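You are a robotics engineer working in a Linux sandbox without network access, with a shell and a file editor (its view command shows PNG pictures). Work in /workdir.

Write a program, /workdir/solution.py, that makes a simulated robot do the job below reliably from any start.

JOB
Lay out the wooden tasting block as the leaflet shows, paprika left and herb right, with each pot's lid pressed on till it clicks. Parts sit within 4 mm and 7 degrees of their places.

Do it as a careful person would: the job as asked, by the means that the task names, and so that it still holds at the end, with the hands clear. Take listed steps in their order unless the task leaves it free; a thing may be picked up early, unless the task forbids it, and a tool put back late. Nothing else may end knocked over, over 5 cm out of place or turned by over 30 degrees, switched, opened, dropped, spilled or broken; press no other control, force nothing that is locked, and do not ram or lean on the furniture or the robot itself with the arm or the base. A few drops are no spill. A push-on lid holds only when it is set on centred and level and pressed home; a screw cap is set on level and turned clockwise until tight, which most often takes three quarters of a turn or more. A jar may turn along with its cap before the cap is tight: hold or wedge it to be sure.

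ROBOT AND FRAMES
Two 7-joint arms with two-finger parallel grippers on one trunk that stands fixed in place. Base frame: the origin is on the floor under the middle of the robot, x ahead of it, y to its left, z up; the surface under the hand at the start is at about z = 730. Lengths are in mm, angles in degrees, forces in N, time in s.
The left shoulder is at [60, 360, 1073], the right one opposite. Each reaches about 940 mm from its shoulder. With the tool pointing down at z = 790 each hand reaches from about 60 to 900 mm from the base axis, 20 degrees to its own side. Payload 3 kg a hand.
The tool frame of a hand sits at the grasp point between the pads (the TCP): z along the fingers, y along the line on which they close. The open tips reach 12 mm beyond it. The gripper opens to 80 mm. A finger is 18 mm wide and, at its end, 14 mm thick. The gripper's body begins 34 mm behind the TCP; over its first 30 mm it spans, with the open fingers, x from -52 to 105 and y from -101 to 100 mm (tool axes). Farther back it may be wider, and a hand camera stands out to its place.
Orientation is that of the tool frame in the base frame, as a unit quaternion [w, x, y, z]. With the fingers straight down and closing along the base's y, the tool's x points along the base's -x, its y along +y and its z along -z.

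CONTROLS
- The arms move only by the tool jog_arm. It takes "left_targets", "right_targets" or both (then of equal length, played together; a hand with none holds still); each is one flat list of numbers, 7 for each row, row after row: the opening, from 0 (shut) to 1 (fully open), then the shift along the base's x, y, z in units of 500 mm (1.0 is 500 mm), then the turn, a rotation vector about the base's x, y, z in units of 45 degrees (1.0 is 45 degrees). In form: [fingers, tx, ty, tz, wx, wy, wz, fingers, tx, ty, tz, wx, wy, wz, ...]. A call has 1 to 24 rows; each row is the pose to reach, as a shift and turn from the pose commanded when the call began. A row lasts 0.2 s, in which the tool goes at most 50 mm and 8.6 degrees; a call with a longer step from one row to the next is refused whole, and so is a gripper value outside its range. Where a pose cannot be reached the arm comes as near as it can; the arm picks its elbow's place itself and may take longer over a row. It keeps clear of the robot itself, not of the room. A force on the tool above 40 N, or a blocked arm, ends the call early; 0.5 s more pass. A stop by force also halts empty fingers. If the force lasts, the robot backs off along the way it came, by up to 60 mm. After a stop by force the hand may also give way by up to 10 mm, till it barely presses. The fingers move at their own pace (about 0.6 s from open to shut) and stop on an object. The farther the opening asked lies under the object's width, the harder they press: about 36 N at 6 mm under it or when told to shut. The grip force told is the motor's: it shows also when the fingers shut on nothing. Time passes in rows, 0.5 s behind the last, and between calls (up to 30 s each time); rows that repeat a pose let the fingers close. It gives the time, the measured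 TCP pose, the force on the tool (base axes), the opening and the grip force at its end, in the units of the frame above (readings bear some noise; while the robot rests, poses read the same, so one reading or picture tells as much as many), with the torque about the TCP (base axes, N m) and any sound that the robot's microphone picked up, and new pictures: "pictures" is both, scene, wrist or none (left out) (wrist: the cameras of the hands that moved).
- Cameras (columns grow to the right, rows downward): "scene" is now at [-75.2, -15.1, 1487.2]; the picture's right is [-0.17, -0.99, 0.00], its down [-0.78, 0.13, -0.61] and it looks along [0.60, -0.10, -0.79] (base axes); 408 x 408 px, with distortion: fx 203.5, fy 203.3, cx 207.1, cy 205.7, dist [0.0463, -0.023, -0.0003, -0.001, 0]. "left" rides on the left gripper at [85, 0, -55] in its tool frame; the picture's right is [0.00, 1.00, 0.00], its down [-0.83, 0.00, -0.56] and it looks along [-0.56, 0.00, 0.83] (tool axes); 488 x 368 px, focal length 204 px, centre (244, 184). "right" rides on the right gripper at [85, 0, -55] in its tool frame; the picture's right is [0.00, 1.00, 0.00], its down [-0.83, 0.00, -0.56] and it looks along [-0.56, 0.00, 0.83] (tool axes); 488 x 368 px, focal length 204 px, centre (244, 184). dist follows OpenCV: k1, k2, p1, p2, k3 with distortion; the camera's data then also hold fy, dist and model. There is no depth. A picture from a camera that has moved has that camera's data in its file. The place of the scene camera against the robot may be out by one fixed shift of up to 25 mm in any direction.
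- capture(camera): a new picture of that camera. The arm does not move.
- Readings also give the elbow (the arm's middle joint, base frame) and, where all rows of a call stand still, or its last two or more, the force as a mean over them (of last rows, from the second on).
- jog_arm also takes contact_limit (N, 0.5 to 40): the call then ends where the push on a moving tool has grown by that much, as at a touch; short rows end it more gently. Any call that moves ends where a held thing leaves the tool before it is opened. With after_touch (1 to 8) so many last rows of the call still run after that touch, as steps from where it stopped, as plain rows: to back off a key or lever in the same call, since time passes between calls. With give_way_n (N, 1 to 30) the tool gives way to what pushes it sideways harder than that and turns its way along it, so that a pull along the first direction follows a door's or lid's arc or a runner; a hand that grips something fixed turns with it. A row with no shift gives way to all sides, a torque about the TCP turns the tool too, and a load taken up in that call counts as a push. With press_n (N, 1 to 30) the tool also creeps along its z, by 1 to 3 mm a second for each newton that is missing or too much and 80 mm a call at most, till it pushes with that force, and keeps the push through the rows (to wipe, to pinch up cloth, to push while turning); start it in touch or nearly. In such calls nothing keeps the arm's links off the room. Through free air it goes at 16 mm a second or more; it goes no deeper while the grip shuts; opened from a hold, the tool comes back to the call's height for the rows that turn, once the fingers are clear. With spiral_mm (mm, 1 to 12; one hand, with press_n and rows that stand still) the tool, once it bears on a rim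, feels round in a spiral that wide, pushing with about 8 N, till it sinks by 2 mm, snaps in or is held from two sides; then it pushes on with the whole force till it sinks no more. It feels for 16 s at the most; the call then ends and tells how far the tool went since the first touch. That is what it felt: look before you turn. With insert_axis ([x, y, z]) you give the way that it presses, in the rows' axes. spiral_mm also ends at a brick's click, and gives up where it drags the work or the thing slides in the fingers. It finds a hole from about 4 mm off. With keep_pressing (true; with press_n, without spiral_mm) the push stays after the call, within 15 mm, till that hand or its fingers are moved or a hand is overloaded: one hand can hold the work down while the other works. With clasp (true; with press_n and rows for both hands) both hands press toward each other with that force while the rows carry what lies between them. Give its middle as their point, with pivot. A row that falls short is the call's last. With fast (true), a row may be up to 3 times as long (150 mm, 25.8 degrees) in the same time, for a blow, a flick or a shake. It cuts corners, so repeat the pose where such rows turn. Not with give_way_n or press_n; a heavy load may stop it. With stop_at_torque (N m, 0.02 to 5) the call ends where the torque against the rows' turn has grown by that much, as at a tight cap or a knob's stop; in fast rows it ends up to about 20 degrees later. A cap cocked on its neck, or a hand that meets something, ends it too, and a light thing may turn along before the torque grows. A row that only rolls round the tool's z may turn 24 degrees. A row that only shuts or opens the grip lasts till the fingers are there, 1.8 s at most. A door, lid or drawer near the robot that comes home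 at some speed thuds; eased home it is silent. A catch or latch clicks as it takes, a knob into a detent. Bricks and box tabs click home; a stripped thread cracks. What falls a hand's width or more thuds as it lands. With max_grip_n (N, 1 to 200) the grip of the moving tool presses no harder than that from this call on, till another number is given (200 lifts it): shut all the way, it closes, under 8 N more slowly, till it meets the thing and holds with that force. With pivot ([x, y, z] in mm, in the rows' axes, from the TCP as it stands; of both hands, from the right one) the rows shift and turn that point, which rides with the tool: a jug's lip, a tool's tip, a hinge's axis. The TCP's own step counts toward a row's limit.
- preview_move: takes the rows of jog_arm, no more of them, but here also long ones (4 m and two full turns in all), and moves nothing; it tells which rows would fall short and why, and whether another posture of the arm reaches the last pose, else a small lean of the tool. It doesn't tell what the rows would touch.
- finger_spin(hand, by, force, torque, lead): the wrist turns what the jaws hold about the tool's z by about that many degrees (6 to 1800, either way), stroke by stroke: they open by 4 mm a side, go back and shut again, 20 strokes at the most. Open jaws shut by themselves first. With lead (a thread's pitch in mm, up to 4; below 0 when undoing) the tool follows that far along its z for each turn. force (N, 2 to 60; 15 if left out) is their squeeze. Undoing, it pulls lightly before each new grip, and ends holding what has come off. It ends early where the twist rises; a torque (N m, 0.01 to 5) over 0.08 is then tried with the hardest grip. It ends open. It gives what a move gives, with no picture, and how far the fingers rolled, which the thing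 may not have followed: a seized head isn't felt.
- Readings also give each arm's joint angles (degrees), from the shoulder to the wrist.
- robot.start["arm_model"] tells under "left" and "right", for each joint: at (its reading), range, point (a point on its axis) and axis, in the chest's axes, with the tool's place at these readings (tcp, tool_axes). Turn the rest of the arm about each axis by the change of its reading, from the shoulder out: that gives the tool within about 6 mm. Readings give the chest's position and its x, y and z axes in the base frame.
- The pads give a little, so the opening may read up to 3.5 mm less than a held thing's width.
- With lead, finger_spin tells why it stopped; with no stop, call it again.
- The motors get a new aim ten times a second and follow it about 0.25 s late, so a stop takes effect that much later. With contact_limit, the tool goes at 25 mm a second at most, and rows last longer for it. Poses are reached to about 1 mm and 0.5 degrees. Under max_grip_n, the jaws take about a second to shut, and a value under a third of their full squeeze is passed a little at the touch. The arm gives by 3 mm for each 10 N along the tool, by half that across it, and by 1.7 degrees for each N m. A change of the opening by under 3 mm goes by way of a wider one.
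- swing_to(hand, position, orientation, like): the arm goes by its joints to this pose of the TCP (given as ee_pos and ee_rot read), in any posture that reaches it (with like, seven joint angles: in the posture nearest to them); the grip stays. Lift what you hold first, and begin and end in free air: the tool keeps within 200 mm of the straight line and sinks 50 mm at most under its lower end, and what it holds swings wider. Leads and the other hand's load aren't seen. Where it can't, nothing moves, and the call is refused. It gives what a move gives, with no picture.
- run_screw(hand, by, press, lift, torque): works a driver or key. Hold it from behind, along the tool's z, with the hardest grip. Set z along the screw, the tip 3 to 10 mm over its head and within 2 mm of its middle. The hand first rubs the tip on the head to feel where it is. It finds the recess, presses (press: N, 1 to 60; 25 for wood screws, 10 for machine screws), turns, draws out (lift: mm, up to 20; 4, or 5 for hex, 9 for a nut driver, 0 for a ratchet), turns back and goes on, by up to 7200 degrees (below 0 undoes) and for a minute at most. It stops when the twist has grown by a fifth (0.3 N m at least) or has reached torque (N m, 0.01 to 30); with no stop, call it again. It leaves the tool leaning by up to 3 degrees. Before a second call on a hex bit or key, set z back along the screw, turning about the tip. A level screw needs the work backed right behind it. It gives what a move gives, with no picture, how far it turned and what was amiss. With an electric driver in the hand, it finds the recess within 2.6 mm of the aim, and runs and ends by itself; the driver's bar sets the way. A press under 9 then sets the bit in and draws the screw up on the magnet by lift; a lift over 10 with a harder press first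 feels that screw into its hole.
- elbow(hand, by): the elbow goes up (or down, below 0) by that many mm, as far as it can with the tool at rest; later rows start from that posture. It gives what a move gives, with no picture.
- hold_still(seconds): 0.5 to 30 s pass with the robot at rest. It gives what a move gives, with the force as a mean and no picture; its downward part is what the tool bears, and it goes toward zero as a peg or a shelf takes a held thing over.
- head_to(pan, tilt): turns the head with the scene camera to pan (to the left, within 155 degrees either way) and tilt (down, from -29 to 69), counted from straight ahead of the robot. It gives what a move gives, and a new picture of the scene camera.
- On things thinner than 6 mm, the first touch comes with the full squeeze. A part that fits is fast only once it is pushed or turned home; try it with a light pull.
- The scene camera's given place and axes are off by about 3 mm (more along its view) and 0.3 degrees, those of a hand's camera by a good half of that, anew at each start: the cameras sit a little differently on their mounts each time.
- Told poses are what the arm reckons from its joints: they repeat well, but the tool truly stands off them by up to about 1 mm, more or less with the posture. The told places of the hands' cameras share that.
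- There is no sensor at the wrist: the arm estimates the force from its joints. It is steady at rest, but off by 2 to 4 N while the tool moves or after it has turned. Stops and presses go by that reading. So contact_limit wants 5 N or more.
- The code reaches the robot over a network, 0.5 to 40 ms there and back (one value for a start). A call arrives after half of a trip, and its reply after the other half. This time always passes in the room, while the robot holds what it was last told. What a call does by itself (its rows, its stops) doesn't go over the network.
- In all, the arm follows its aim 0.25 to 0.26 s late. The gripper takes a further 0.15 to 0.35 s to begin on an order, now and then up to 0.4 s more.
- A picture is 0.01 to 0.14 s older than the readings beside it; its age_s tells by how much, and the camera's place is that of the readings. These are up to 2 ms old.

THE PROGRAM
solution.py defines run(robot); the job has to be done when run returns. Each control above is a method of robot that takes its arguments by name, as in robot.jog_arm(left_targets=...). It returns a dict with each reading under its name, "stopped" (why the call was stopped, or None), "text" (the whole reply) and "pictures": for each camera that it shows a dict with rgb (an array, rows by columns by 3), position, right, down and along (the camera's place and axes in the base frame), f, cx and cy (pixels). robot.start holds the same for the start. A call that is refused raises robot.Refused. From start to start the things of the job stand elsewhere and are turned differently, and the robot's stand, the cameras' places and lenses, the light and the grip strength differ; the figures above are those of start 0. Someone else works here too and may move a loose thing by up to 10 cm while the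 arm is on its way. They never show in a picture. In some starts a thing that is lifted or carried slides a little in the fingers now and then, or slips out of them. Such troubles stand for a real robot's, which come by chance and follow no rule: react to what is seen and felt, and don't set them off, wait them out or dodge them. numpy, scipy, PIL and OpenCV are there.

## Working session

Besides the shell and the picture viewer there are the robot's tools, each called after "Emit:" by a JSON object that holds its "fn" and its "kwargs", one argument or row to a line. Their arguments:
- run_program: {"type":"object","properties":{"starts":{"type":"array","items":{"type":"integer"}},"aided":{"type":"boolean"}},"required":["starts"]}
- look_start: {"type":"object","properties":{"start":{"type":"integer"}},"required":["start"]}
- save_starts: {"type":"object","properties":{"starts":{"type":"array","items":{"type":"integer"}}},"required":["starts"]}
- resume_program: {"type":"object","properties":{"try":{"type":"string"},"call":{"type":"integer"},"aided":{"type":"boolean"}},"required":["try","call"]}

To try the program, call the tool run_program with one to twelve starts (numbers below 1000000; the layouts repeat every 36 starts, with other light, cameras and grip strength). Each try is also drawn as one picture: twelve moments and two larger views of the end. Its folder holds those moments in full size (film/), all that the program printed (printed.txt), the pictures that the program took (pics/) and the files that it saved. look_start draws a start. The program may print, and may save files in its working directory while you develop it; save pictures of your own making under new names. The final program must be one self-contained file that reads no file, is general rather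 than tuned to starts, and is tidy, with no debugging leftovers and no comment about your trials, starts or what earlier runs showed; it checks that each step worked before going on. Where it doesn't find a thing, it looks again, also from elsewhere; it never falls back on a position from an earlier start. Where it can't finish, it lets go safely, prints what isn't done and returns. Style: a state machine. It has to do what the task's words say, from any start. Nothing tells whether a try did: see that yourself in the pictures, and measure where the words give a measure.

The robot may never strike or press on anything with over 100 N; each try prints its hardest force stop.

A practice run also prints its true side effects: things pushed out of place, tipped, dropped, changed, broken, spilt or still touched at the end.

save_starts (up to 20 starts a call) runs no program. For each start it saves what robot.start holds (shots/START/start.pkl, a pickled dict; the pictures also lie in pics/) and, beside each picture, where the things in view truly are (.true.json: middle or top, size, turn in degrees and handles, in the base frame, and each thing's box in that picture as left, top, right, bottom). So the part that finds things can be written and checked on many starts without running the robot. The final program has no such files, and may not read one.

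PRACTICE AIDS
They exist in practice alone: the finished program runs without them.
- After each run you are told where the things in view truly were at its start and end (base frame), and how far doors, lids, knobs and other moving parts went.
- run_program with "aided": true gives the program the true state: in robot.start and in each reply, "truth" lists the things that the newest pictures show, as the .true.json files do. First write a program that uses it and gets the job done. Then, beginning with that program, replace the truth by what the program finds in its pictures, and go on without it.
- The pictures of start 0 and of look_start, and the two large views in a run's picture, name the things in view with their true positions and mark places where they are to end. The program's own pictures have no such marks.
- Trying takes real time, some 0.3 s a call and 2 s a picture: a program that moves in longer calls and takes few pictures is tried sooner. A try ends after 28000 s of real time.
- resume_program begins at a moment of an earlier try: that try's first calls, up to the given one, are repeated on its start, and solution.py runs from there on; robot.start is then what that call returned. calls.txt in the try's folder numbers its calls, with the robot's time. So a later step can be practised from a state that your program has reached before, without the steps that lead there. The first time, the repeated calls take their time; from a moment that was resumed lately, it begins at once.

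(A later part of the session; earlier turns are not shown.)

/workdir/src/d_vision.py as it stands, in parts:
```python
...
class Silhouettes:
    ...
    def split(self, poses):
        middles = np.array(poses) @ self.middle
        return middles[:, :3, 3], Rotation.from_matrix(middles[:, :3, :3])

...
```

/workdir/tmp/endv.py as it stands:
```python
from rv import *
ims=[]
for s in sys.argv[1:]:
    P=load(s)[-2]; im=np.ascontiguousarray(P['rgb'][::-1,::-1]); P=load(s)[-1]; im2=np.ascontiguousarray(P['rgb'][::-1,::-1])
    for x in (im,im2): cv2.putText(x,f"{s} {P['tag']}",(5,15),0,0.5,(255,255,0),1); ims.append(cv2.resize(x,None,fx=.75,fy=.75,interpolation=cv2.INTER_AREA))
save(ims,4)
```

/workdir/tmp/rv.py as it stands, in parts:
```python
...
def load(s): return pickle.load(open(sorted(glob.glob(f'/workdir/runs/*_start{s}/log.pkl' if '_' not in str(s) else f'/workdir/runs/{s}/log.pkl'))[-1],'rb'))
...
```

Emit:
{"fn": "run_program", "kwargs": {
  "starts": [314,297,313,317,282,283,284,285,286,287,288,289]
}}

```text
start 314: the program ran to its end; ended at 653 s after 434 calls; force stops 0; side effects: none; picture: runs/030_start314/film.png
truly, at the start (base frame, mm): tasting block middle [720.0, -172.0, 752.0], turned -92.0 degrees; paprika cracker middle [702.0, -366.0, 777.0], turned -92.0 degrees; paprika cracker middle [716.0, 106.0, 777.0], turned -92.0 degrees; paprika cracker middle [701.0, -422.0, 777.0], turned -92.0 degrees; paprika dip pot middle [879.0, -2.0, 759.0], turned -97.0 degrees; tasting spoon middle [695.0, 1.0, 785.0], turned -92.0 degrees; paprika sign middle [717.0, -467.0, 776.0], turned -92.0 degrees; herb cracker middle [717.0, 134.0, 777.0], turned -92.0 degrees; herb cracker middle [701.0, -394.0, 777.0],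 turned -92.0 degrees; herb cracker middle [715.0, 78.0, 777.0], turned -92.0 degrees; herb dip pot middle [884.0, -261.0, 759.0], turned -83.0 degrees; tasting spoon middle [680.0, -499.0, 785.0], turned -92.0 degrees; herb sign middle [732.0, 33.0, 776.0], turned -92.0 degrees; orange pot lid middle [897.0, -459.0, 746.0], turned -87.0 degrees; green pot lid middle [832.0, 176.0, 746.0], turned 68.0 degrees; spice jar middle [470.0, -623.0, 1340.0], turned 168.0 degrees
truly, at the end (base frame, mm): tasting block middle [720.0, -172.0, 752.0], turned -92.0 degrees; paprika cracker middle [755.0, -150.0, 779.0], turned -92.0 degrees; paprika cracker middle [757.0, -101.0, 780.0], turned -92.0 degrees; paprika cracker middle [757.0, -125.0, 779.0], turned -92.0 degrees; paprika dip pot middle [682.0, -125.0, 765.0], turned -135.0 degrees; tasting spoon middle [686.0, -67.0, 787.0], turned -92.0 degrees; paprika sign middle [758.0, -65.0, 778.0], turned -92.0 degrees; herb cracker middle [752.0, -247.0, 779.0], turned -92.0 degrees; herb cracker middle [754.0, -194.0, 779.0], turned -92.0 degrees; herb cracker middle [753.0, -221.0, 779.0], turned -92.0 degrees; herb dip pot middle [680.0, -215.0, 765.0], turned -92.0 degrees; tasting spoon middle [679.0, -275.0, 787.0], turned -92.0 degrees; herb sign middle [751.0, -281.0, 778.0], turned -92.0 degrees; orange pot lid middle [682.0, -125.0, 783.0], turned -60.0 degrees; green pot lid middle [680.0, -215.0, 783.0], turned -69.0 degrees; slotted holder middle [700.0, -432.0, 750.0], turned -92.0 degrees
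Done: every part is in its place, and both lids clicked.

start 297: the program ran to its end; ended at 594 s after 415 calls; force stops 0; side effects: none; picture: runs/030_start297/film.png
truly, at the start (base frame, mm): tasting block middle [675.0, -112.0, 752.0], turned -57.0 degrees; paprika cracker middle [614.0, -292.0, 777.0], turned -91.0 degrees; paprika cracker middle [622.0, 180.0, 777.0], turned -91.0 degrees; paprika cracker middle [613.0, -348.0, 777.0], turned -91.0 degrees; paprika dip pot middle [718.0, 80.0, 759.0], turned 28.0 degrees; tasting spoon middle [602.0, 74.0, 785.0], turned -91.0 degrees; paprika sign middle [631.0, -393.0, 776.0], turned -91.0 degrees; herb cracker middle [622.0, 208.0, 777.0], turned -91.0 degrees; herb cracker middle [614.0, -320.0, 777.0], turned -91.0 degrees; herb cracker middle [621.0, 152.0, 777.0], turned -91.0 degrees; herb dip pot middle [825.0, -384.0, 759.0], turned -177.0 degrees; tasting spoon middle [594.0, -425.0, 785.0], turned -91.0 degrees; herb sign middle [638.0, 107.0, 776.0], turned -91.0 degrees; orange pot lid middle [781.0, -474.0, 745.0], turned -58.0 degrees; green pot lid middle [842.0, 188.0, 746.0], turned -24.0 degrees; slotted holder middle [613.0, -359.0, 750.0], turned -91.0 degrees
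truly, at the end (base frame, mm): tasting block middle [675.0, -112.0, 752.0], turned -57.0 degrees; paprika cracker middle [692.0, -74.0, 779.0], turned -57.0 degrees; paprika cracker middle [662.0, -29.0, 780.0], turned -57.0 degrees; paprika cracker middle [677.0, -53.0, 779.0], turned -57.0 degrees; paprika dip pot middle [619.0, -94.0, 765.0], turned 11.0 degrees; tasting spoon middle [586.0, -46.0, 787.0], turned -57.0 degrees; paprika sign middle [646.0, -2.0, 778.0], turned -57.0 degrees; herb cracker middle [745.0, -155.0, 779.0], turned -57.0 degrees; herb cracker middle [716.0, -111.0, 779.0], turned -57.0 degrees; herb cracker middle [731.0, -132.0, 779.0], turned -57.0 degrees; herb dip pot middle [669.0, -171.0, 765.0], turned -143.0 degrees; tasting spoon middle [701.0, -220.0, 787.0], turned -57.0 degrees; herb sign middle [764.0, -182.0, 778.0], turned -57.0 degrees; orange pot lid middle [619.0, -94.0, 783.0], turned 55.0 degrees; green pot lid middle [669.0, -171.0, 783.0], turned -8.0 degrees; slotted holder middle [613.0, -359.0, 750.0], turned -91.0 degrees
Done: every part is in its place, and both lids clicked.

start 313: the program ran to its end; ended at 585 s after 412 calls; force stops 0; side effects: none; picture: runs/030_start313/film.png
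truly, at the start (base frame, mm): tasting block middle [573.0, -72.0, 752.0], turned -3.0 degrees; paprika cracker middle [573.0, -309.0, 777.0], turned -89.0 degrees; paprika cracker middle [568.0, 163.0, 777.0], turned -89.0 degrees; paprika cracker middle [573.0, -365.0, 777.0], turned -89.0 degrees; paprika dip pot middle [760.0, 178.0, 759.0], turned -71.0 degrees; tasting spoon middle [551.0, 57.0, 785.0], turned -89.0 degrees; paprika sign middle [592.0, -409.0, 776.0], turned -89.0 degrees; herb cracker middle [568.0, 191.0, 777.0], turned -89.0 degrees; herb cracker middle [573.0, -337.0, 777.0], turned -89.0 degrees; herb cracker middle [569.0, 135.0, 777.0], turned -89.0 degrees; herb dip pot middle [758.0, -292.0, 759.0], turned -16.0 degrees; tasting spoon middle [556.0, -443.0, 785.0], turned -89.0 degrees; herb sign middle [587.0, 91.0, 776.0], turned -89.0 degrees; orange pot lid middle [781.0, -412.0, 746.0], turned 142.0 degrees; green pot lid middle [669.0, 244.0, 744.0], turned 37.0 degrees; slotted holder middle [569.0, 124.0, 750.0], turned -89.0 degrees
truly, at the end (base frame, mm): tasting block middle [573.0, -71.0, 752.0], turned -3.0 degrees; paprika cracker middle [553.0, -34.0, 779.0], turned -3.0 degrees; paprika cracker middle [500.0, -31.0, 779.0], turned -3.0 degrees; paprika cracker middle [526.0, -33.0, 779.0], turned -3.0 degrees; paprika dip pot middle [526.0, -106.0, 765.0], turned -147.0 degrees; tasting spoon middle [467.0, -103.0, 787.0], turned -3.0 degrees; paprika sign middle [467.0, -30.0, 778.0], turned -3.0 degrees; herb cracker middle [596.0, -37.0, 779.0], turned -3.0 degrees; herb cracker middle [622.0, -38.0, 779.0], turned -3.0 degrees; herb cracker middle [648.0, -40.0, 779.0], turned -3.0 degrees; herb dip pot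 middle [615.0, -111.0, 765.0], turned -103.0 degrees; tasting spoon middle [674.0, -115.0, 787.0], turned -4.0 degrees; orange pot lid middle [526.0, -106.0, 783.0], turned -141.0 degrees; green pot lid middle [615.0, -111.0, 783.0], turned 66.0 degrees; slotted holder middle [574.0, -375.0, 750.0], turned -89.0 degrees; red cloth middle [640.0, -614.0, 735.0], its own corners [[775.0, -543.0, 731.0], [768.0, -689.0, 731.0], [517.0, -714.0, 731.0], [510.0, -578.0, 731.0]], 56% lying open
Done: every part is in its place, and both lids clicked.

start 317: the program ran to its end; ended at 612 s after 416 calls; force stops 0; side effects: none; picture: runs/030_start317/film.png
truly, at the start (base frame, mm): tasting block middle [728.0, -222.0, 752.0], turned -173.0 degrees; paprika cracker middle [675.0, -393.0, 777.0], turned -90.0 degrees; paprika cracker middle [675.0, 79.0, 777.0], turned -90.0 degrees; paprika cracker middle [675.0, -449.0, 777.0], turned -90.0 degrees; paprika dip pot middle [774.0, -12.0, 759.0], turned 104.0 degrees; tasting spoon middle [657.0, -27.0, 785.0], turned -90.0 degrees; paprika sign middle [693.0, -494.0, 776.0], turned -90.0 degrees; herb cracker middle [675.0, 107.0, 777.0], turned -90.0 degrees; herb cracker middle [675.0, -421.0, 777.0], turned -90.0 degrees; herb cracker middle [675.0, 51.0, 777.0], turned -90.0 degrees; herb dip pot middle [856.0, -387.0, 759.0], turned -159.0 degrees; tasting spoon middle [657.0, -527.0, 785.0], turned -90.0 degrees; herb sign middle [693.0, 6.0, 776.0], turned -90.0 degrees; orange pot lid middle [768.0, -522.0, 746.0], turned 13.0 degrees; green pot lid middle [758.0, 157.0, 744.0], turned 90.0 degrees; slotted holder middle [675.0, 40.0, 750.0], turned -90.0 degrees
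truly, at the end (base frame, mm): tasting block middle [728.0, -222.0, 752.0], turned -173.0 degrees; paprika cracker middle [755.0, -252.0, 779.0], turned -173.0 degrees; paprika cracker middle [807.0, -247.0, 779.0], turned -173.0 degrees; paprika cracker middle [781.0, -249.0, 779.0], turned -172.0 degrees; paprika dip pot middle [769.0, -178.0, 765.0], turned -13.0 degrees; tasting spoon middle [826.0, -171.0, 787.0], turned -173.0 degrees; herb cracker middle [712.0, -258.0, 779.0], turned -172.0 degrees; herb cracker middle [686.0, -263.0, 779.0], turned -173.0 degrees; herb cracker middle [660.0, -265.0, 779.0], turned -172.0 degrees; herb dip pot middle [680.0, -191.0, 765.0], turned 155.0 degrees; tasting spoon middle [620.0, -197.0, 787.0], turned -173.0 degrees; herb sign middle [626.0, -270.0, 778.0], turned -172.0 degrees; orange pot lid middle [769.0, -178.0, 783.0], turned 115.0 degrees; green pot lid middle [680.0, -191.0, 783.0], turned 57.0 degrees; slotted holder middle [675.0, -460.0, 750.0], turned -90.0 degrees; red cloth middle [739.0, -714.0, 735.0], its own corners [[874.0, -644.0, 731.0], [867.0, -789.0, 731.0], [617.0, -815.0, 731.0], [609.0, -678.0, 731.0]], 56% lying open
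Done: every part is in its place, and both lids clicked.

start 282: the program ran to its end; ended at 698 s after 464 calls; force stops 0; side effects: none; picture: runs/030_start282/film.png
truly, at the start (base frame, mm): tasting block middle [705.0, -90.0, 752.0], turned -172.0 degrees; paprika cracker middle [675.0, -293.0, 777.0], turned -90.0 degrees; paprika cracker middle [675.0, 179.0, 777.0], turned -90.0 degrees; paprika cracker middle [675.0, -349.0, 777.0], turned -90.0 degrees; paprika dip pot middle [880.0, 54.0, 759.0], turned 177.0 degrees; tasting spoon middle [657.0, 73.0, 785.0], turned -90.0 degrees; paprika sign middle [693.0, -394.0, 776.0], turned -90.0 degrees; herb cracker middle [675.0, 207.0, 777.0], turned -90.0 degrees; herb cracker middle [675.0, -321.0, 777.0], turned -90.0 degrees; herb cracker middle [675.0, 151.0, 777.0], turned -90.0 degrees; herb dip pot middle [829.0, -372.0, 759.0], turned -13.0 degrees; tasting spoon middle [657.0, -427.0, 785.0], turned -90.0 degrees; herb sign middle [693.0, 106.0, 776.0], turned -90.0 degrees; orange pot lid middle [785.0, -450.0, 746.0], turned 81.0 degrees; green pot lid middle [895.0, 212.0, 746.0], turned 66.0 degrees; slotted holder middle [675.0, 140.0, 750.0], turned -90.0 degrees
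truly, at the end (base frame, mm): tasting block middle [705.0, -90.0, 752.0], turned -172.0 degrees; paprika cracker middle [731.0, -123.0, 779.0], turned -172.0 degrees; paprika cracker middle [783.0, -116.0, 779.0], turned -172.0 degrees; paprika cracker middle [757.0, -119.0, 779.0], turned -172.0 degrees; paprika dip pot middle [745.0, -47.0, 765.0], turned 48.0 degrees; tasting spoon middle [803.0, -39.0, 787.0], turned -172.0 degrees; paprika sign middle [817.0, -111.0, 778.0], turned -172.0 degrees; herb cracker middle [663.0, -130.0, 779.0], turned -172.0 degrees; herb cracker middle [691.0, -128.0, 779.0], turned -172.0 degrees; herb cracker middle [636.0, -134.0, 779.0], turned -172.0 degrees; herb dip pot middle [655.0, -59.0, 765.0], turned 83.0 degrees; tasting spoon middle [597.0, -67.0, 787.0], turned -172.0 degrees; herb sign middle [604.0, -140.0, 778.0], turned -172.0 degrees; orange pot lid middle [745.0, -47.0, 783.0], turned 173.0 degrees; green pot lid middle [655.0, -59.0, 783.0], turned 41.0 degrees; slotted holder middle [675.0, -360.0, 750.0], turned -90.0 degrees
CARRY: the right arm was stopped: stopped (right hand): the held thing left the tool; the commanded pose is now the measured one
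Done: every part is in its place, and both lids clicked.

start 283: the program ran to its end; ended at 610 s after 416 calls; force stops 0; side effects: none; picture: runs/030_start283/film.png
truly, at the start (base frame, mm): tasting block middle [645.0, -122.0, 752.0], turned -154.0 degrees; paprika cracker middle [666.0, -300.0, 777.0], turned -90.0 degrees; paprika cracker middle [667.0, 172.0, 777.0], turned -90.0 degrees; paprika cracker middle [666.0, -356.0, 777.0], turned -90.0 degrees; paprika dip pot middle [826.0, 83.0, 759.0], turned -94.0 degrees; tasting spoon middle [648.0, 66.0, 785.0], turned -90.0 degrees; paprika sign middle [683.0, -401.0, 776.0], turned -90.0 degrees; herb cracker middle [667.0, 200.0, 777.0], turned -90.0 degrees; herb cracker middle [666.0, -328.0, 777.0], turned -90.0 degrees; herb cracker middle [667.0, 144.0, 777.0], turned -90.0 degrees; herb dip pot middle [868.0, -323.0, 759.0], turned 127.0 degrees; tasting spoon middle [647.0, -434.0, 785.0], turned -90.0 degrees; herb sign middle [685.0, 99.0, 776.0], turned -90.0 degrees; orange pot lid middle [749.0, -367.0, 746.0], turned 6.0 degrees; green pot lid middle [850.0, 184.0, 746.0], turned -10.0 degrees; slotted holder middle [667.0, 133.0, 750.0], turned -90.0 degrees
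truly, at the end (base frame, mm): tasting block middle [645.0, -122.0, 752.0], turned -154.0 degrees; paprika cracker middle [680.0, -143.0, 779.0], turned -154.0 degrees; paprika cracker middle [727.0, -121.0, 779.0], turned -154.0 degrees; paprika cracker middle [704.0, -132.0, 779.0], turned -154.0 degrees; paprika dip pot middle [669.0, -67.0, 765.0], turned -143.0 degrees; tasting spoon middle [721.0, -41.0, 787.0], turned -153.0 degrees; paprika sign middle [757.0, -105.0, 778.0], turned -154.0 degrees; herb cracker middle [640.0, -162.0, 779.0], turned -154.0 degrees; herb cracker middle [594.0, -187.0, 779.0], turned -154.0 degrees; herb cracker middle [618.0, -173.0, 779.0], turned -153.0 degrees; herb dip pot middle [588.0, -109.0, 765.0], turned 58.0 degrees; tasting spoon middle [534.0, -134.0, 787.0], turned -154.0 degrees; herb sign middle [564.0, -201.0, 778.0], turned -154.0 degrees; orange pot lid middle [669.0, -67.0, 783.0], turned 108.0 degrees; green pot lid middle [588.0, -109.0, 783.0], turned -39.0 degrees; slotted holder middle [665.0, -367.0, 750.0], turned -90.0 degrees
Done: every part is in its place, and both lids clicked.

start 284: the program ran to its end; ended at 597 s after 406 calls; force stops 0; side effects: none; picture: runs/030_start284/film.png
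truly, at the start (base frame, mm): tasting block middle [658.0, -169.0, 752.0], turned -177.0 degrees; paprika cracker middle [612.0, -353.0, 777.0], turned -91.0 degrees; paprika cracker middle [619.0, 119.0, 777.0], turned -91.0 degrees; paprika cracker middle [612.0, -409.0, 777.0], turned -91.0 degrees; paprika dip pot middle [799.0, -37.0, 759.0], turned 168.0 degrees; tasting spoon middle [599.0, 13.0, 785.0], turned -91.0 degrees; paprika sign middle [629.0, -454.0, 776.0], turned -91.0 degrees; herb cracker middle [619.0, 147.0, 777.0], turned -91.0 degrees; herb cracker middle [612.0, -381.0, 777.0], turned -91.0 degrees; herb cracker middle [618.0, 91.0, 777.0], turned -91.0 degrees; herb dip pot middle [802.0, -453.0, 759.0], turned 85.0 degrees; tasting spoon middle [593.0, -487.0, 785.0], turned -91.0 degrees; herb sign middle [636.0, 46.0, 776.0], turned -91.0 degrees; orange pot lid middle [767.0, -519.0, 746.0], turned -84.0 degrees; green pot lid middle [760.0, 43.0, 746.0], turned -104.0 degrees; slotted holder middle [618.0, 80.0, 750.0], turned -91.0 degrees
truly, at the end (base frame, mm): tasting block middle [658.0, -169.0, 752.0], turned -177.0 degrees; paprika cracker middle [680.0, -203.0, 780.0], turned -177.0 degrees; paprika cracker middle [734.0, -200.0, 779.0], turned -177.0 degrees; paprika cracker middle [706.0, -201.0, 780.0], turned -177.0 degrees; paprika dip pot middle [700.0, -129.0, 765.0], turned -131.0 degrees; tasting spoon middle [760.0, -125.0, 787.0], turned -177.0 degrees; paprika sign middle [767.0, -198.0, 778.0], turned -177.0 degrees; herb cracker middle [638.0, -205.0, 779.0], turned -177.0 degrees; herb cracker middle [612.0, -206.0, 779.0], turned -177.0 degrees; herb cracker middle [586.0, -207.0, 779.0], turned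 -177.0 degrees; herb dip pot middle [612.0, -132.0, 765.0], turned -169.0 degrees; tasting spoon middle [552.0, -136.0, 787.0], turned -177.0 degrees; herb sign middle [552.0, -209.0, 778.0], turned -177.0 degrees; orange pot lid middle [700.0, -129.0, 783.0], turned 9.0 degrees; green pot lid middle [612.0, -132.0, 783.0], turned -152.0 degrees; slotted holder middle [611.0, -420.0, 750.0], turned -91.0 degrees
GRASP: the fingers did not close on the paprika pot
Done: every part is in its place, and both lids clicked.

start 285: the program ran to its end; ended at 609 s after 408 calls; force stops 0; side effects: none; picture: runs/030_start285/film.png
truly, at the start (base frame, mm): tasting block middle [734.0, -213.0, 752.0], turned 44.0 degrees; paprika cracker middle [675.0, -393.0, 777.0], turned -90.0 degrees; paprika cracker middle [675.0, 79.0, 777.0], turned -90.0 degrees; paprika cracker middle [675.0, -449.0, 777.0], turned -90.0 degrees; paprika dip pot middle [836.0, -15.0, 759.0], turned -63.0 degrees; tasting spoon middle [657.0, -27.0, 785.0], turned -90.0 degrees; paprika sign middle [693.0, -494.0, 776.0], turned -90.0 degrees; herb cracker middle [675.0, 107.0, 777.0], turned -90.0 degrees; herb cracker middle [675.0, -421.0, 777.0], turned -90.0 degrees; herb cracker middle [675.0, 51.0, 777.0], turned -90.0 degrees; herb dip pot middle [779.0, -404.0, 759.0], turned 28.0 degrees; tasting spoon middle [657.0, -527.0, 785.0], turned -90.0 degrees; herb sign middle [693.0, 6.0, 776.0], turned -90.0 degrees; orange pot lid middle [885.0, -492.0, 746.0], turned 153.0 degrees; green pot lid middle [833.0, 119.0, 746.0], turned 60.0 degrees; slotted holder middle [675.0, 40.0, 750.0], turned -90.0 degrees
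truly, at the end (base frame, mm): tasting block middle [734.0, -213.0, 752.0], turned 44.0 degrees; paprika cracker middle [694.0, -204.0, 779.0], turned 44.0 degrees; paprika cracker middle [657.0, -241.0, 779.0], turned 44.0 degrees; paprika cracker middle [676.0, -222.0, 779.0], turned 44.0 degrees; paprika dip pot middle [728.0, -272.0, 765.0], turned 58.0 degrees; tasting spoon middle [835.0, -169.0, 787.0], turned 44.0 degrees; paprika sign middle [632.0, -264.0, 778.0], turned 44.0 degrees; herb cracker middle [726.0, -173.0, 779.0], turned 44.0 degrees; herb cracker middle [744.0, -155.0, 779.0], turned 44.0 degrees; herb cracker middle [763.0, -137.0, 779.0], turned 44.0 degrees; herb dip pot middle [794.0, -209.0, 765.0], turned -2.0 degrees; tasting spoon middle [686.0, -313.0, 787.0], turned 44.0 degrees; herb sign middle [787.0, -113.0, 778.0], turned 44.0 degrees; orange pot lid middle [728.0, -272.0, 783.0], turned -97.0 degrees; green pot lid middle [794.0, -209.0, 783.0], turned -14.0 degrees; slotted holder middle [675.0, -460.0, 750.0], turned -90.0 degrees
Done: every part is in its place, and both lids clicked.

start 286: the program ran to its end; ended at 640 s after 425 calls; force stops 0; side effects: none; picture: runs/030_start286/film.png
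truly, at the start (base frame, mm): tasting block middle [656.0, -119.0, 752.0], turned -36.0 degrees; paprika cracker middle [675.0, -293.0, 777.0], turned -90.0 degrees; paprika cracker middle [675.0, 179.0, 777.0], turned -90.0 degrees; paprika cracker middle [675.0, -349.0, 777.0], turned -90.0 degrees; paprika dip pot middle [876.0, -4.0, 759.0], turned -62.0 degrees; tasting spoon middle [657.0, 73.0, 785.0], turned -90.0 degrees; paprika sign middle [693.0, -394.0, 776.0], turned -90.0 degrees; herb cracker middle [675.0, 207.0, 777.0], turned -90.0 degrees; herb cracker middle [675.0, -321.0, 777.0], turned -90.0 degrees; herb cracker middle [675.0, 151.0, 777.0], turned -90.0 degrees; herb dip pot middle [850.0, -210.0, 759.0], turned -156.0 degrees; tasting spoon middle [657.0, -427.0, 785.0], turned -90.0 degrees; herb sign middle [693.0, 106.0, 776.0], turned -90.0 degrees; orange pot lid middle [765.0, -306.0, 746.0], turned -38.0 degrees; green pot lid middle [794.0, 119.0, 746.0], turned 79.0 degrees; slotted holder middle [675.0, 140.0, 750.0], turned -90.0 degrees
truly, at the end (base frame, mm): tasting block middle [656.0, -119.0, 752.0], turned -36.0 degrees; paprika cracker middle [659.0, -80.0, 779.0], turned -36.0 degrees; paprika cracker middle [616.0, -47.0, 779.0], turned -36.0 degrees; paprika cracker middle [638.0, -64.0, 779.0], turned -36.0 degrees; paprika dip pot middle [596.0, -124.0, 765.0], turned 104.0 degrees; tasting spoon middle [549.0, -89.0, 787.0], turned -36.0 degrees; paprika sign middle [590.0, -27.0, 778.0], turned -36.0 degrees; herb cracker middle [695.0, -104.0, 779.0], turned -36.0 degrees; herb cracker middle [716.0, -121.0, 779.0], turned -36.0 degrees; herb cracker middle [737.0, -136.0, 779.0], turned -36.0 degrees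; herb dip pot middle [670.0, -178.0, 765.0], turned -119.0 degrees; tasting spoon middle [717.0, -212.0, 787.0], turned -36.0 degrees; herb sign middle [764.0, -156.0, 778.0], turned -36.0 degrees; orange pot lid middle [596.0, -124.0, 783.0], turned -4.0 degrees; green pot lid middle [670.0, -178.0, 783.0], turned 102.0 degrees; slotted holder middle [675.0, -360.0, 750.0], turned -90.0 degrees
Done: every part is in its place, and both lids clicked.

start 287: the program ran to its end; ended at 588 s after 408 calls; force stops 0; side effects: none; picture: runs/030_start287/film.png
truly, at the start (base frame, mm): tasting block middle [486.0, -46.0, 752.0], turned -175.0 degrees; paprika cracker middle [541.0, -276.0, 777.0], turned -93.0 degrees; paprika cracker middle [566.0, 195.0, 777.0], turned -93.0 degrees; paprika cracker middle [538.0, -332.0, 777.0], turned -93.0 degrees; paprika dip pot middle [692.0, 66.0, 759.0], turned -114.0 degrees; tasting spoon middle [542.0, 90.0, 785.0], turned -93.0 degrees; paprika sign middle [553.0, -378.0, 776.0], turned -93.0 degrees; herb cracker middle [568.0, 223.0, 777.0], turned -93.0 degrees; herb cracker middle [539.0, -304.0, 777.0], turned -93.0 degrees; herb cracker middle [565.0, 167.0, 777.0], turned -93.0 degrees; herb dip pot middle [733.0, -245.0, 759.0], turned 6.0 degrees; tasting spoon middle [515.0, -409.0, 785.0], turned -93.0 degrees; herb sign middle [580.0, 121.0, 776.0], turned -93.0 degrees; orange pot lid middle [743.0, -332.0, 746.0], turned 5.0 degrees; green pot lid middle [666.0, 161.0, 746.0], turned 146.0 degrees; slotted holder middle [564.0, 156.0, 750.0], turned -93.0 degrees
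truly, at the end (base frame, mm): tasting block middle [486.0, -46.0, 752.0], turned -175.0 degrees; paprika cracker middle [564.0, -73.0, 779.0], turned -175.0 degrees; paprika cracker middle [514.0, -79.0, 779.0], turned -175.0 degrees; paprika cracker middle [538.0, -75.0, 779.0], turned -175.0 degrees; tasting spoon middle [590.0, 1.0, 787.0], turned -175.0 degrees; paprika sign middle [597.0, -71.0, 778.0], turned -175.0 degrees; herb cracker middle [468.0, -82.0, 779.0], turned -175.0 degrees; herb cracker middle [442.0, -85.0, 779.0], turned -175.0 degrees; herb cracker middle [418.0, -86.0, 779.0], turned -175.0 degrees; orange pot lid middle [527.0, -4.0, 783.0], turned 70.0 degrees; green pot lid middle [438.0, -13.0, 783.0], turned 105.0 degrees; slotted holder middle [537.0, -343.0, 750.0], turned -93.0 degrees; red cloth middle [640.0, -614.0, 735.0], its own corners [[775.0, -543.0, 731.0], [768.0, -689.0, 731.0], [517.0, -714.0, 731.0], [510.0, -578.0, 731.0]], 56% lying open; cream cloth middle [657.0, 400.0, 739.0], its own corners [[534.0, 305.0, 731.0], [541.0, 456.0, 731.0], [779.0, 501.0, 731.0], [778.0, 340.0, 731.0]], 43% lying open; slotted holder middle [564.0, 156.0, 750.0], turned -93.0 degrees
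Done: every part is in its place, and both lids clicked.

start 288: the program ran to its end; ended at 549 s after 392 calls; force stops 0; side effects: none; picture: runs/030_start288/film.png
truly, at the start (base frame, mm): tasting block middle [630.0, -197.0, 752.0], turned -143.0 degrees; paprika cracker middle [625.0, -393.0, 777.0], turned -90.0 degrees; paprika cracker middle [625.0, 79.0, 777.0], turned -90.0 degrees; paprika cracker middle [625.0, -449.0, 777.0], turned -90.0 degrees; paprika dip pot middle [833.0, -109.0, 759.0], turned 61.0 degrees; tasting spoon middle [607.0, -27.0, 785.0], turned -90.0 degrees; paprika sign middle [643.0, -494.0, 776.0], turned -90.0 degrees; herb cracker middle [625.0, 107.0, 777.0], turned -90.0 degrees; herb cracker middle [625.0, -421.0, 777.0], turned -90.0 degrees; herb cracker middle [625.0, 51.0, 777.0], turned -90.0 degrees; herb dip pot middle [759.0, -515.0, 759.0], turned -117.0 degrees; tasting spoon middle [607.0, -527.0, 785.0], turned -90.0 degrees; herb sign middle [643.0, 6.0, 776.0], turned -90.0 degrees; orange pot lid middle [837.0, -534.0, 746.0], turned -167.0 degrees; green pot lid middle [778.0, 41.0, 746.0], turned 125.0 degrees; slotted holder middle [625.0, 40.0, 750.0], turned -90.0 degrees
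truly, at the end (base frame, mm): tasting block middle [630.0, -197.0, 752.0], turned -143.0 degrees; paprika cracker middle [669.0, -211.0, 779.0], turned -143.0 degrees; paprika cracker middle [712.0, -181.0, 779.0], turned -143.0 degrees; paprika cracker middle [690.0, -195.0, 779.0], turned -143.0 degrees; paprika dip pot middle [644.0, -138.0, 765.0], turned 19.0 degrees; tasting spoon middle [690.0, -104.0, 787.0], turned -144.0 degrees; paprika sign middle [739.0, -160.0, 778.0], turned -143.0 degrees; herb cracker middle [634.0, -237.0, 779.0], turned -143.0 degrees; herb cracker middle [613.0, -252.0, 779.0], turned -143.0 degrees; herb cracker middle [592.0, -268.0, 779.0], turned -143.0 degrees; herb dip pot middle [573.0, -194.0, 765.0], turned 19.0 degrees; tasting spoon middle [524.0, -228.0, 787.0], turned -143.0 degrees; herb sign middle [566.0, -291.0, 778.0], turned -143.0 degrees; orange pot lid middle [644.0, -138.0, 783.0], turned 169.0 degrees; green pot lid middle [573.0, -194.0, 783.0], turned 102.0 degrees; slotted holder middle [625.0, -460.0, 750.0], turned -90.0 degrees
Done: every part is in its place, and both lids clicked.

start 289: the program ran to its end; ended at 657 s after 440 calls; force stops 0; side effects: none; picture: runs/030_start289/film.png
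truly, at the start (base frame, mm): tasting block middle [628.0, -119.0, 752.0], turned -37.0 degrees; paprika cracker middle [675.0, -293.0, 777.0], turned -90.0 degrees; paprika cracker middle [675.0, 179.0, 777.0], turned -90.0 degrees; paprika cracker middle [675.0, -349.0, 777.0], turned -90.0 degrees; paprika dip pot middle [878.0, 118.0, 759.0], turned -97.0 degrees; tasting spoon middle [657.0, 73.0, 785.0], turned -90.0 degrees; paprika sign middle [693.0, -394.0, 776.0], turned -90.0 degrees; herb cracker middle [675.0, 207.0, 777.0], turned -90.0 degrees; herb cracker middle [675.0, -321.0, 777.0], turned -90.0 degrees; herb cracker middle [675.0, 151.0, 777.0], turned -90.0 degrees; herb dip pot middle [877.0, -288.0, 759.0], turned -136.0 degrees; tasting spoon middle [657.0, -427.0, 785.0], turned -90.0 degrees; herb sign middle [693.0, 106.0, 776.0], turned -90.0 degrees; orange pot lid middle [796.0, -426.0, 746.0], turned 14.0 degrees; green pot lid middle [820.0, 243.0, 746.0], turned 132.0 degrees; slotted holder middle [675.0, 140.0, 750.0], turned -90.0 degrees
truly, at the end (base frame, mm): tasting block middle [628.0, -119.0, 752.0], turned -37.0 degrees; paprika cracker middle [634.0, -79.0, 780.0], turned -37.0 degrees; paprika cracker middle [592.0, -47.0, 780.0], turned -37.0 degrees; paprika cracker middle [613.0, -63.0, 780.0], turned -37.0 degrees; paprika dip pot middle [570.0, -123.0, 765.0], turned -80.0 degrees; tasting spoon middle [522.0, -87.0, 787.0], turned -37.0 degrees; paprika sign middle [564.0, -26.0, 778.0], turned -37.0 degrees; herb cracker middle [664.0, -102.0, 779.0], turned -37.0 degrees; herb cracker middle [689.0, -121.0, 780.0], turned -37.0 degrees; herb cracker middle [708.0, -137.0, 779.0], turned -37.0 degrees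; herb dip pot middle [642.0, -176.0, 765.0], turned -93.0 degrees; tasting spoon middle [689.0, -212.0, 787.0], turned -37.0 degrees; herb sign middle [736.0, -157.0, 778.0], turned -37.0 degrees; orange pot lid middle [570.0, -123.0, 783.0], turned 59.0 degrees; green pot lid middle [642.0, -176.0, 783.0], turned 42.0 degrees; slotted holder middle [676.0, -360.0, 750.0], turned -90.0 degrees
GRASP: the right hand was stopped: stopped in row 5 (right hand): the held thing left the tool; the commanded pose is now the measured one
Done: every part is in its place, and both lids clicked.
```

```bash
cd /workdir/tmp; python3 - <<'E'
import pickle,glob,collections
T=collections.defaultdict(list)
for f in sorted(glob.glob('/workdir/runs/*/log.pkl')):
    n=int(f.split('/')[-2][:3])
    if n>25: continue
    try: L=pickle.load(open(f,'rb'))
    except Exception as e: continue
    Ps=[P for P in L if isinstance(P,dict) and P.get('truth')]
    if not Ps: continue
    tr=Ps[-1]['truth']
    if isinstance(tr,dict): tr=sum([v for v in tr.values() if isinstance(v,list)],[])
    for t in tr:
        if not isinstance(t,dict): continue
        k=t['name'].split()[-1]
        if k in('cracker','sign','spoon') and 'centre' in t and t['centre'][2] in {'cracker':(779,780),'sign':(778,),'spoon':(787,)}[k]: T[k].append(t.get('tilt'))
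for k,v in T.items(): print(k,collections.Counter(v))
E
python3 endv.py 030_start313 030_start317 030_start287 030_start282
```

```text
cracker Counter({0: 155, 7: 14, 3: 3, 4: 3, 5: 2, 174: 1, 176: 1})
spoon Counter({0: 47, 6: 2, 4: 1})
sign Counter({0: 58, 3: 1, 2: 1})
```

View /workdir/tmp/v.png

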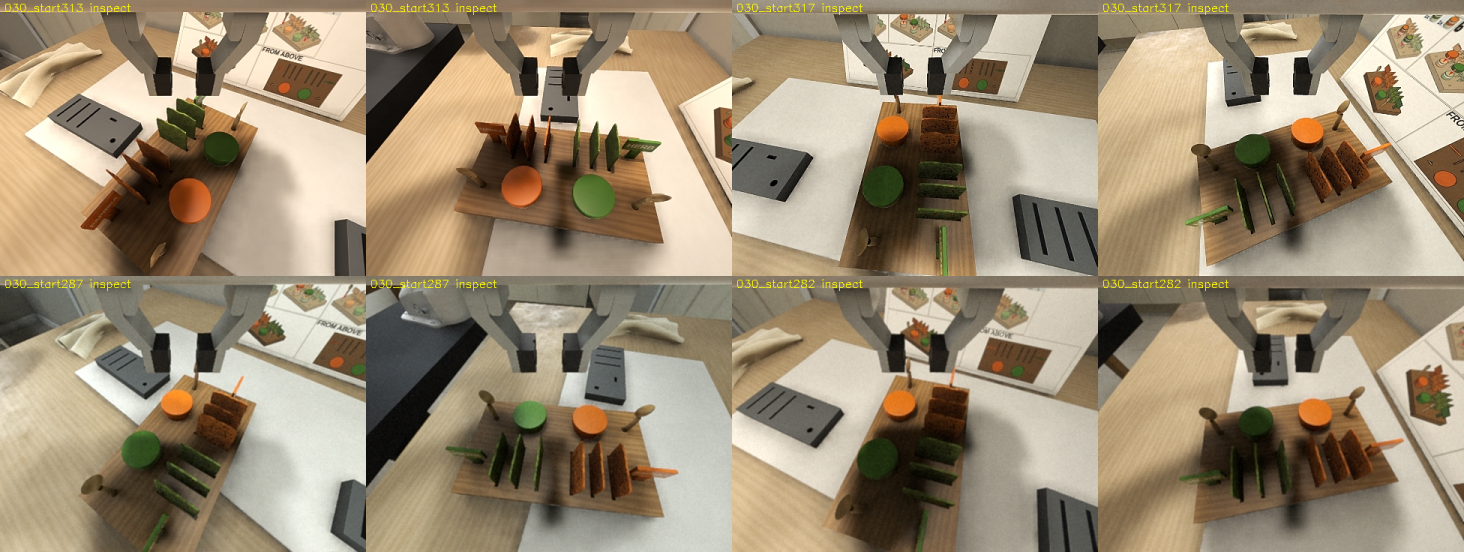

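```bash
cd /workdir/tmp; cat > t7.py <<'E'
import pickle,glob,collections,numpy as np,sys
for f in sorted(glob.glob('/workdir/runs/%s/log.pkl'%sys.argv[1])):
    try: L=pickle.load(open(f,'rb'))
    except Exception as e: continue
    tracks=[]
    for i,P in enumerate(L):
        if not(isinstance(P,dict) and P.get('truth')): continue
        tr=P['truth']
        if isinstance(tr,dict): tr=sum([v for v in tr.values() if isinstance(v,list)],[])
        for t in tr:
            k=t['name'].split()[-1]
            if k in('cracker','sign','spoon') and 'centre' in t and t['centre'][2] in {'cracker':(779,780),'sign':(778,),'spoon':(787,)}[k]:
                c=np.array(t['centre'])
                T=next((T for T in tracks if T[0]==t['name'] and np.linalg.norm(T[1]-c)<8),None)
                if T is None: T=[t['name'],c,[]]; tracks.append(T)
                if not T[2] or T[2][-1][1]!=t['tilt']: T[2].append((i,t['tilt'],P.get('tag'),T[3] if len(T)>3 else None))
                if len(T)>3: T[3]=i
                else: T.append(i)
    for T in tracks:
        if any(x[1] not in(0,180) for x in T[2]): print(f.split('/')[-2],T[0],' | '.join('%s->%d:%s %s'%(x[3],x[0],x[1],x[2]) for x in T[2]))
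E
python3 t7.py '0*' | cut -c1-260
```

```text
007_start2 tasting spoon None->30:1 spoon in | 30->31:0 spoon done
008_start0 paprika sign None->55:0 in sign paprika | 55->56:2 after sign paprika | 58->59:0 shut sign herb
008_start0 tasting spoon None->98:1 in spoon paprika | 98->99:0 after spoon paprika
008_start0 tasting spoon None->106:1 in spoon herb | 106->107:0 after spoon herb
009_start40 herb cracker None->23:3 after cracker herb | 47->48:0 after pot paprika
010_start37 herb sign None->42:4 after sign herb | 61->62:3 after lid herb
010_start44 herb sign None->42:4 after sign herb | 61->62:3 after lid herb | 66->67:0 after spoon paprika
010_start45 paprika cracker None->17:3 after cracker paprika
010_start45 herb cracker None->27:3 after cracker herb | 31->32:4 after cracker herb
010_start71 paprika cracker None->12:0 after cracker paprika | 31->32:7 after cracker herb
010_start71 paprika cracker None->17:0 after cracker paprika | 31->32:7 after cracker herb
010_start71 herb cracker None->22:0 after cracker herb | 31->32:7 after cracker herb
010_start71 herb cracker None->27:0 after cracker herb | 61->62:4 after lid herb | 71->72:5 after spoon herb
011_start38 tasting spoon None->74:6 after spoon paprika
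011_start42 paprika cracker None->7:0 after cracker paprika | 43->44:7 after sign herb
011_start42 paprika cracker None->13:3 after cracker paprika | 33->34:0 after cracker herb | 43->44:5 after sign herb
011_start42 paprika cracker None->19:0 after cracker paprika | 43->44:7 after sign herb
011_start42 herb cracker None->24:0 after cracker herb | 43->44:7 after sign herb
011_start42 herb cracker None->29:0 after cracker herb | 33->34:6 after cracker herb | 43->44:7 after sign herb
011_start42 herb cracker None->34:0 after cracker herb | 43->44:7 after sign herb
011_start50 herb cracker None->31:5 after cracker herb | 35->36:4 after cracker herb | 51->52:3 shut pot herb | 59->60:0 setback
011_start53 herb cracker None->28:3 after cracker herb
011_start60 paprika cracker None->7:0 after cracker paprika | 11->12:7 after cracker paprika | 16->17:0 after cracker paprika
011_start60 paprika cracker None->12:0 after cracker paprika | 16->17:6 after cracker paprika | 37->38:7 after sign paprika
011_start60 paprika cracker None->17:0 after cracker paprika | 70->71:4 after spoon paprika
019_start4 paprika cracker None->23:0 release paprika cracker | 35->36:7 dropped herb cracker
019_start7 paprika cracker None->18:0 release paprika cracker | 20->21:7 dropped paprika cracker
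019_start7 tasting spoon None->58:6 release spoon
019_start8 paprika cracker None->18:4 release paprika cracker | 58->59:7 dropped spoon
021_start3 paprika cracker None->21:180 release paprika cracker | 84->85:174 carry spoon
021_start3 paprika cracker None->29:7 seek | 36->39:0 release paprika cracker
021_start8 herb cracker None->49:176 release herb cracker
021_start8 herb cracker None->54:2 release herb cracker | 56->57:0 seek
022_start15 herb sign None->48:3 release herb sign | 100->101:0 seek
022_start22 paprika cracker None->13:0 release paprika cracker | 22->23:4 release paprika cracker | 42->43:3 release paprika sign
022_start22 herb cracker None->33:0 release herb cracker | 50->51:7 seek
022_start22 herb cracker None->38:0 release herb cracker | 50->51:7 seek
022_start4 paprika cracker None->13:2 release paprika cracker | 15->16:0 carry paprika cracker
022_start4 paprika cracker None->23:2 release paprika cracker | 25->26:0 carry herb cracker
022_start4 herb cracker None->38:3 release herb cracker | 235->237:4 carry spoon
022_start4 herb sign None->48:0 release herb sign | 72->73:1 carry paprika lid | 242->243:2 carry spoon
022_start7 herb sign None->48:2 release herb sign | 50->51:0 seek | 114->115:5 carry spoon | 124->125:0 seek
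025_start15 tasting spoon None->116:4 release spoon
025_start22 paprika cracker None->13:0 release paprika cracker | 22->23:6 release paprika cracker | 42->43:0 release paprika sign
025_start4 paprika sign None->43:2 release paprika sign | 45->46:0 carry herb sign
025_start7 paprika sign None->43:2 release paprika sign | 45->46:0 carry herb sign
```

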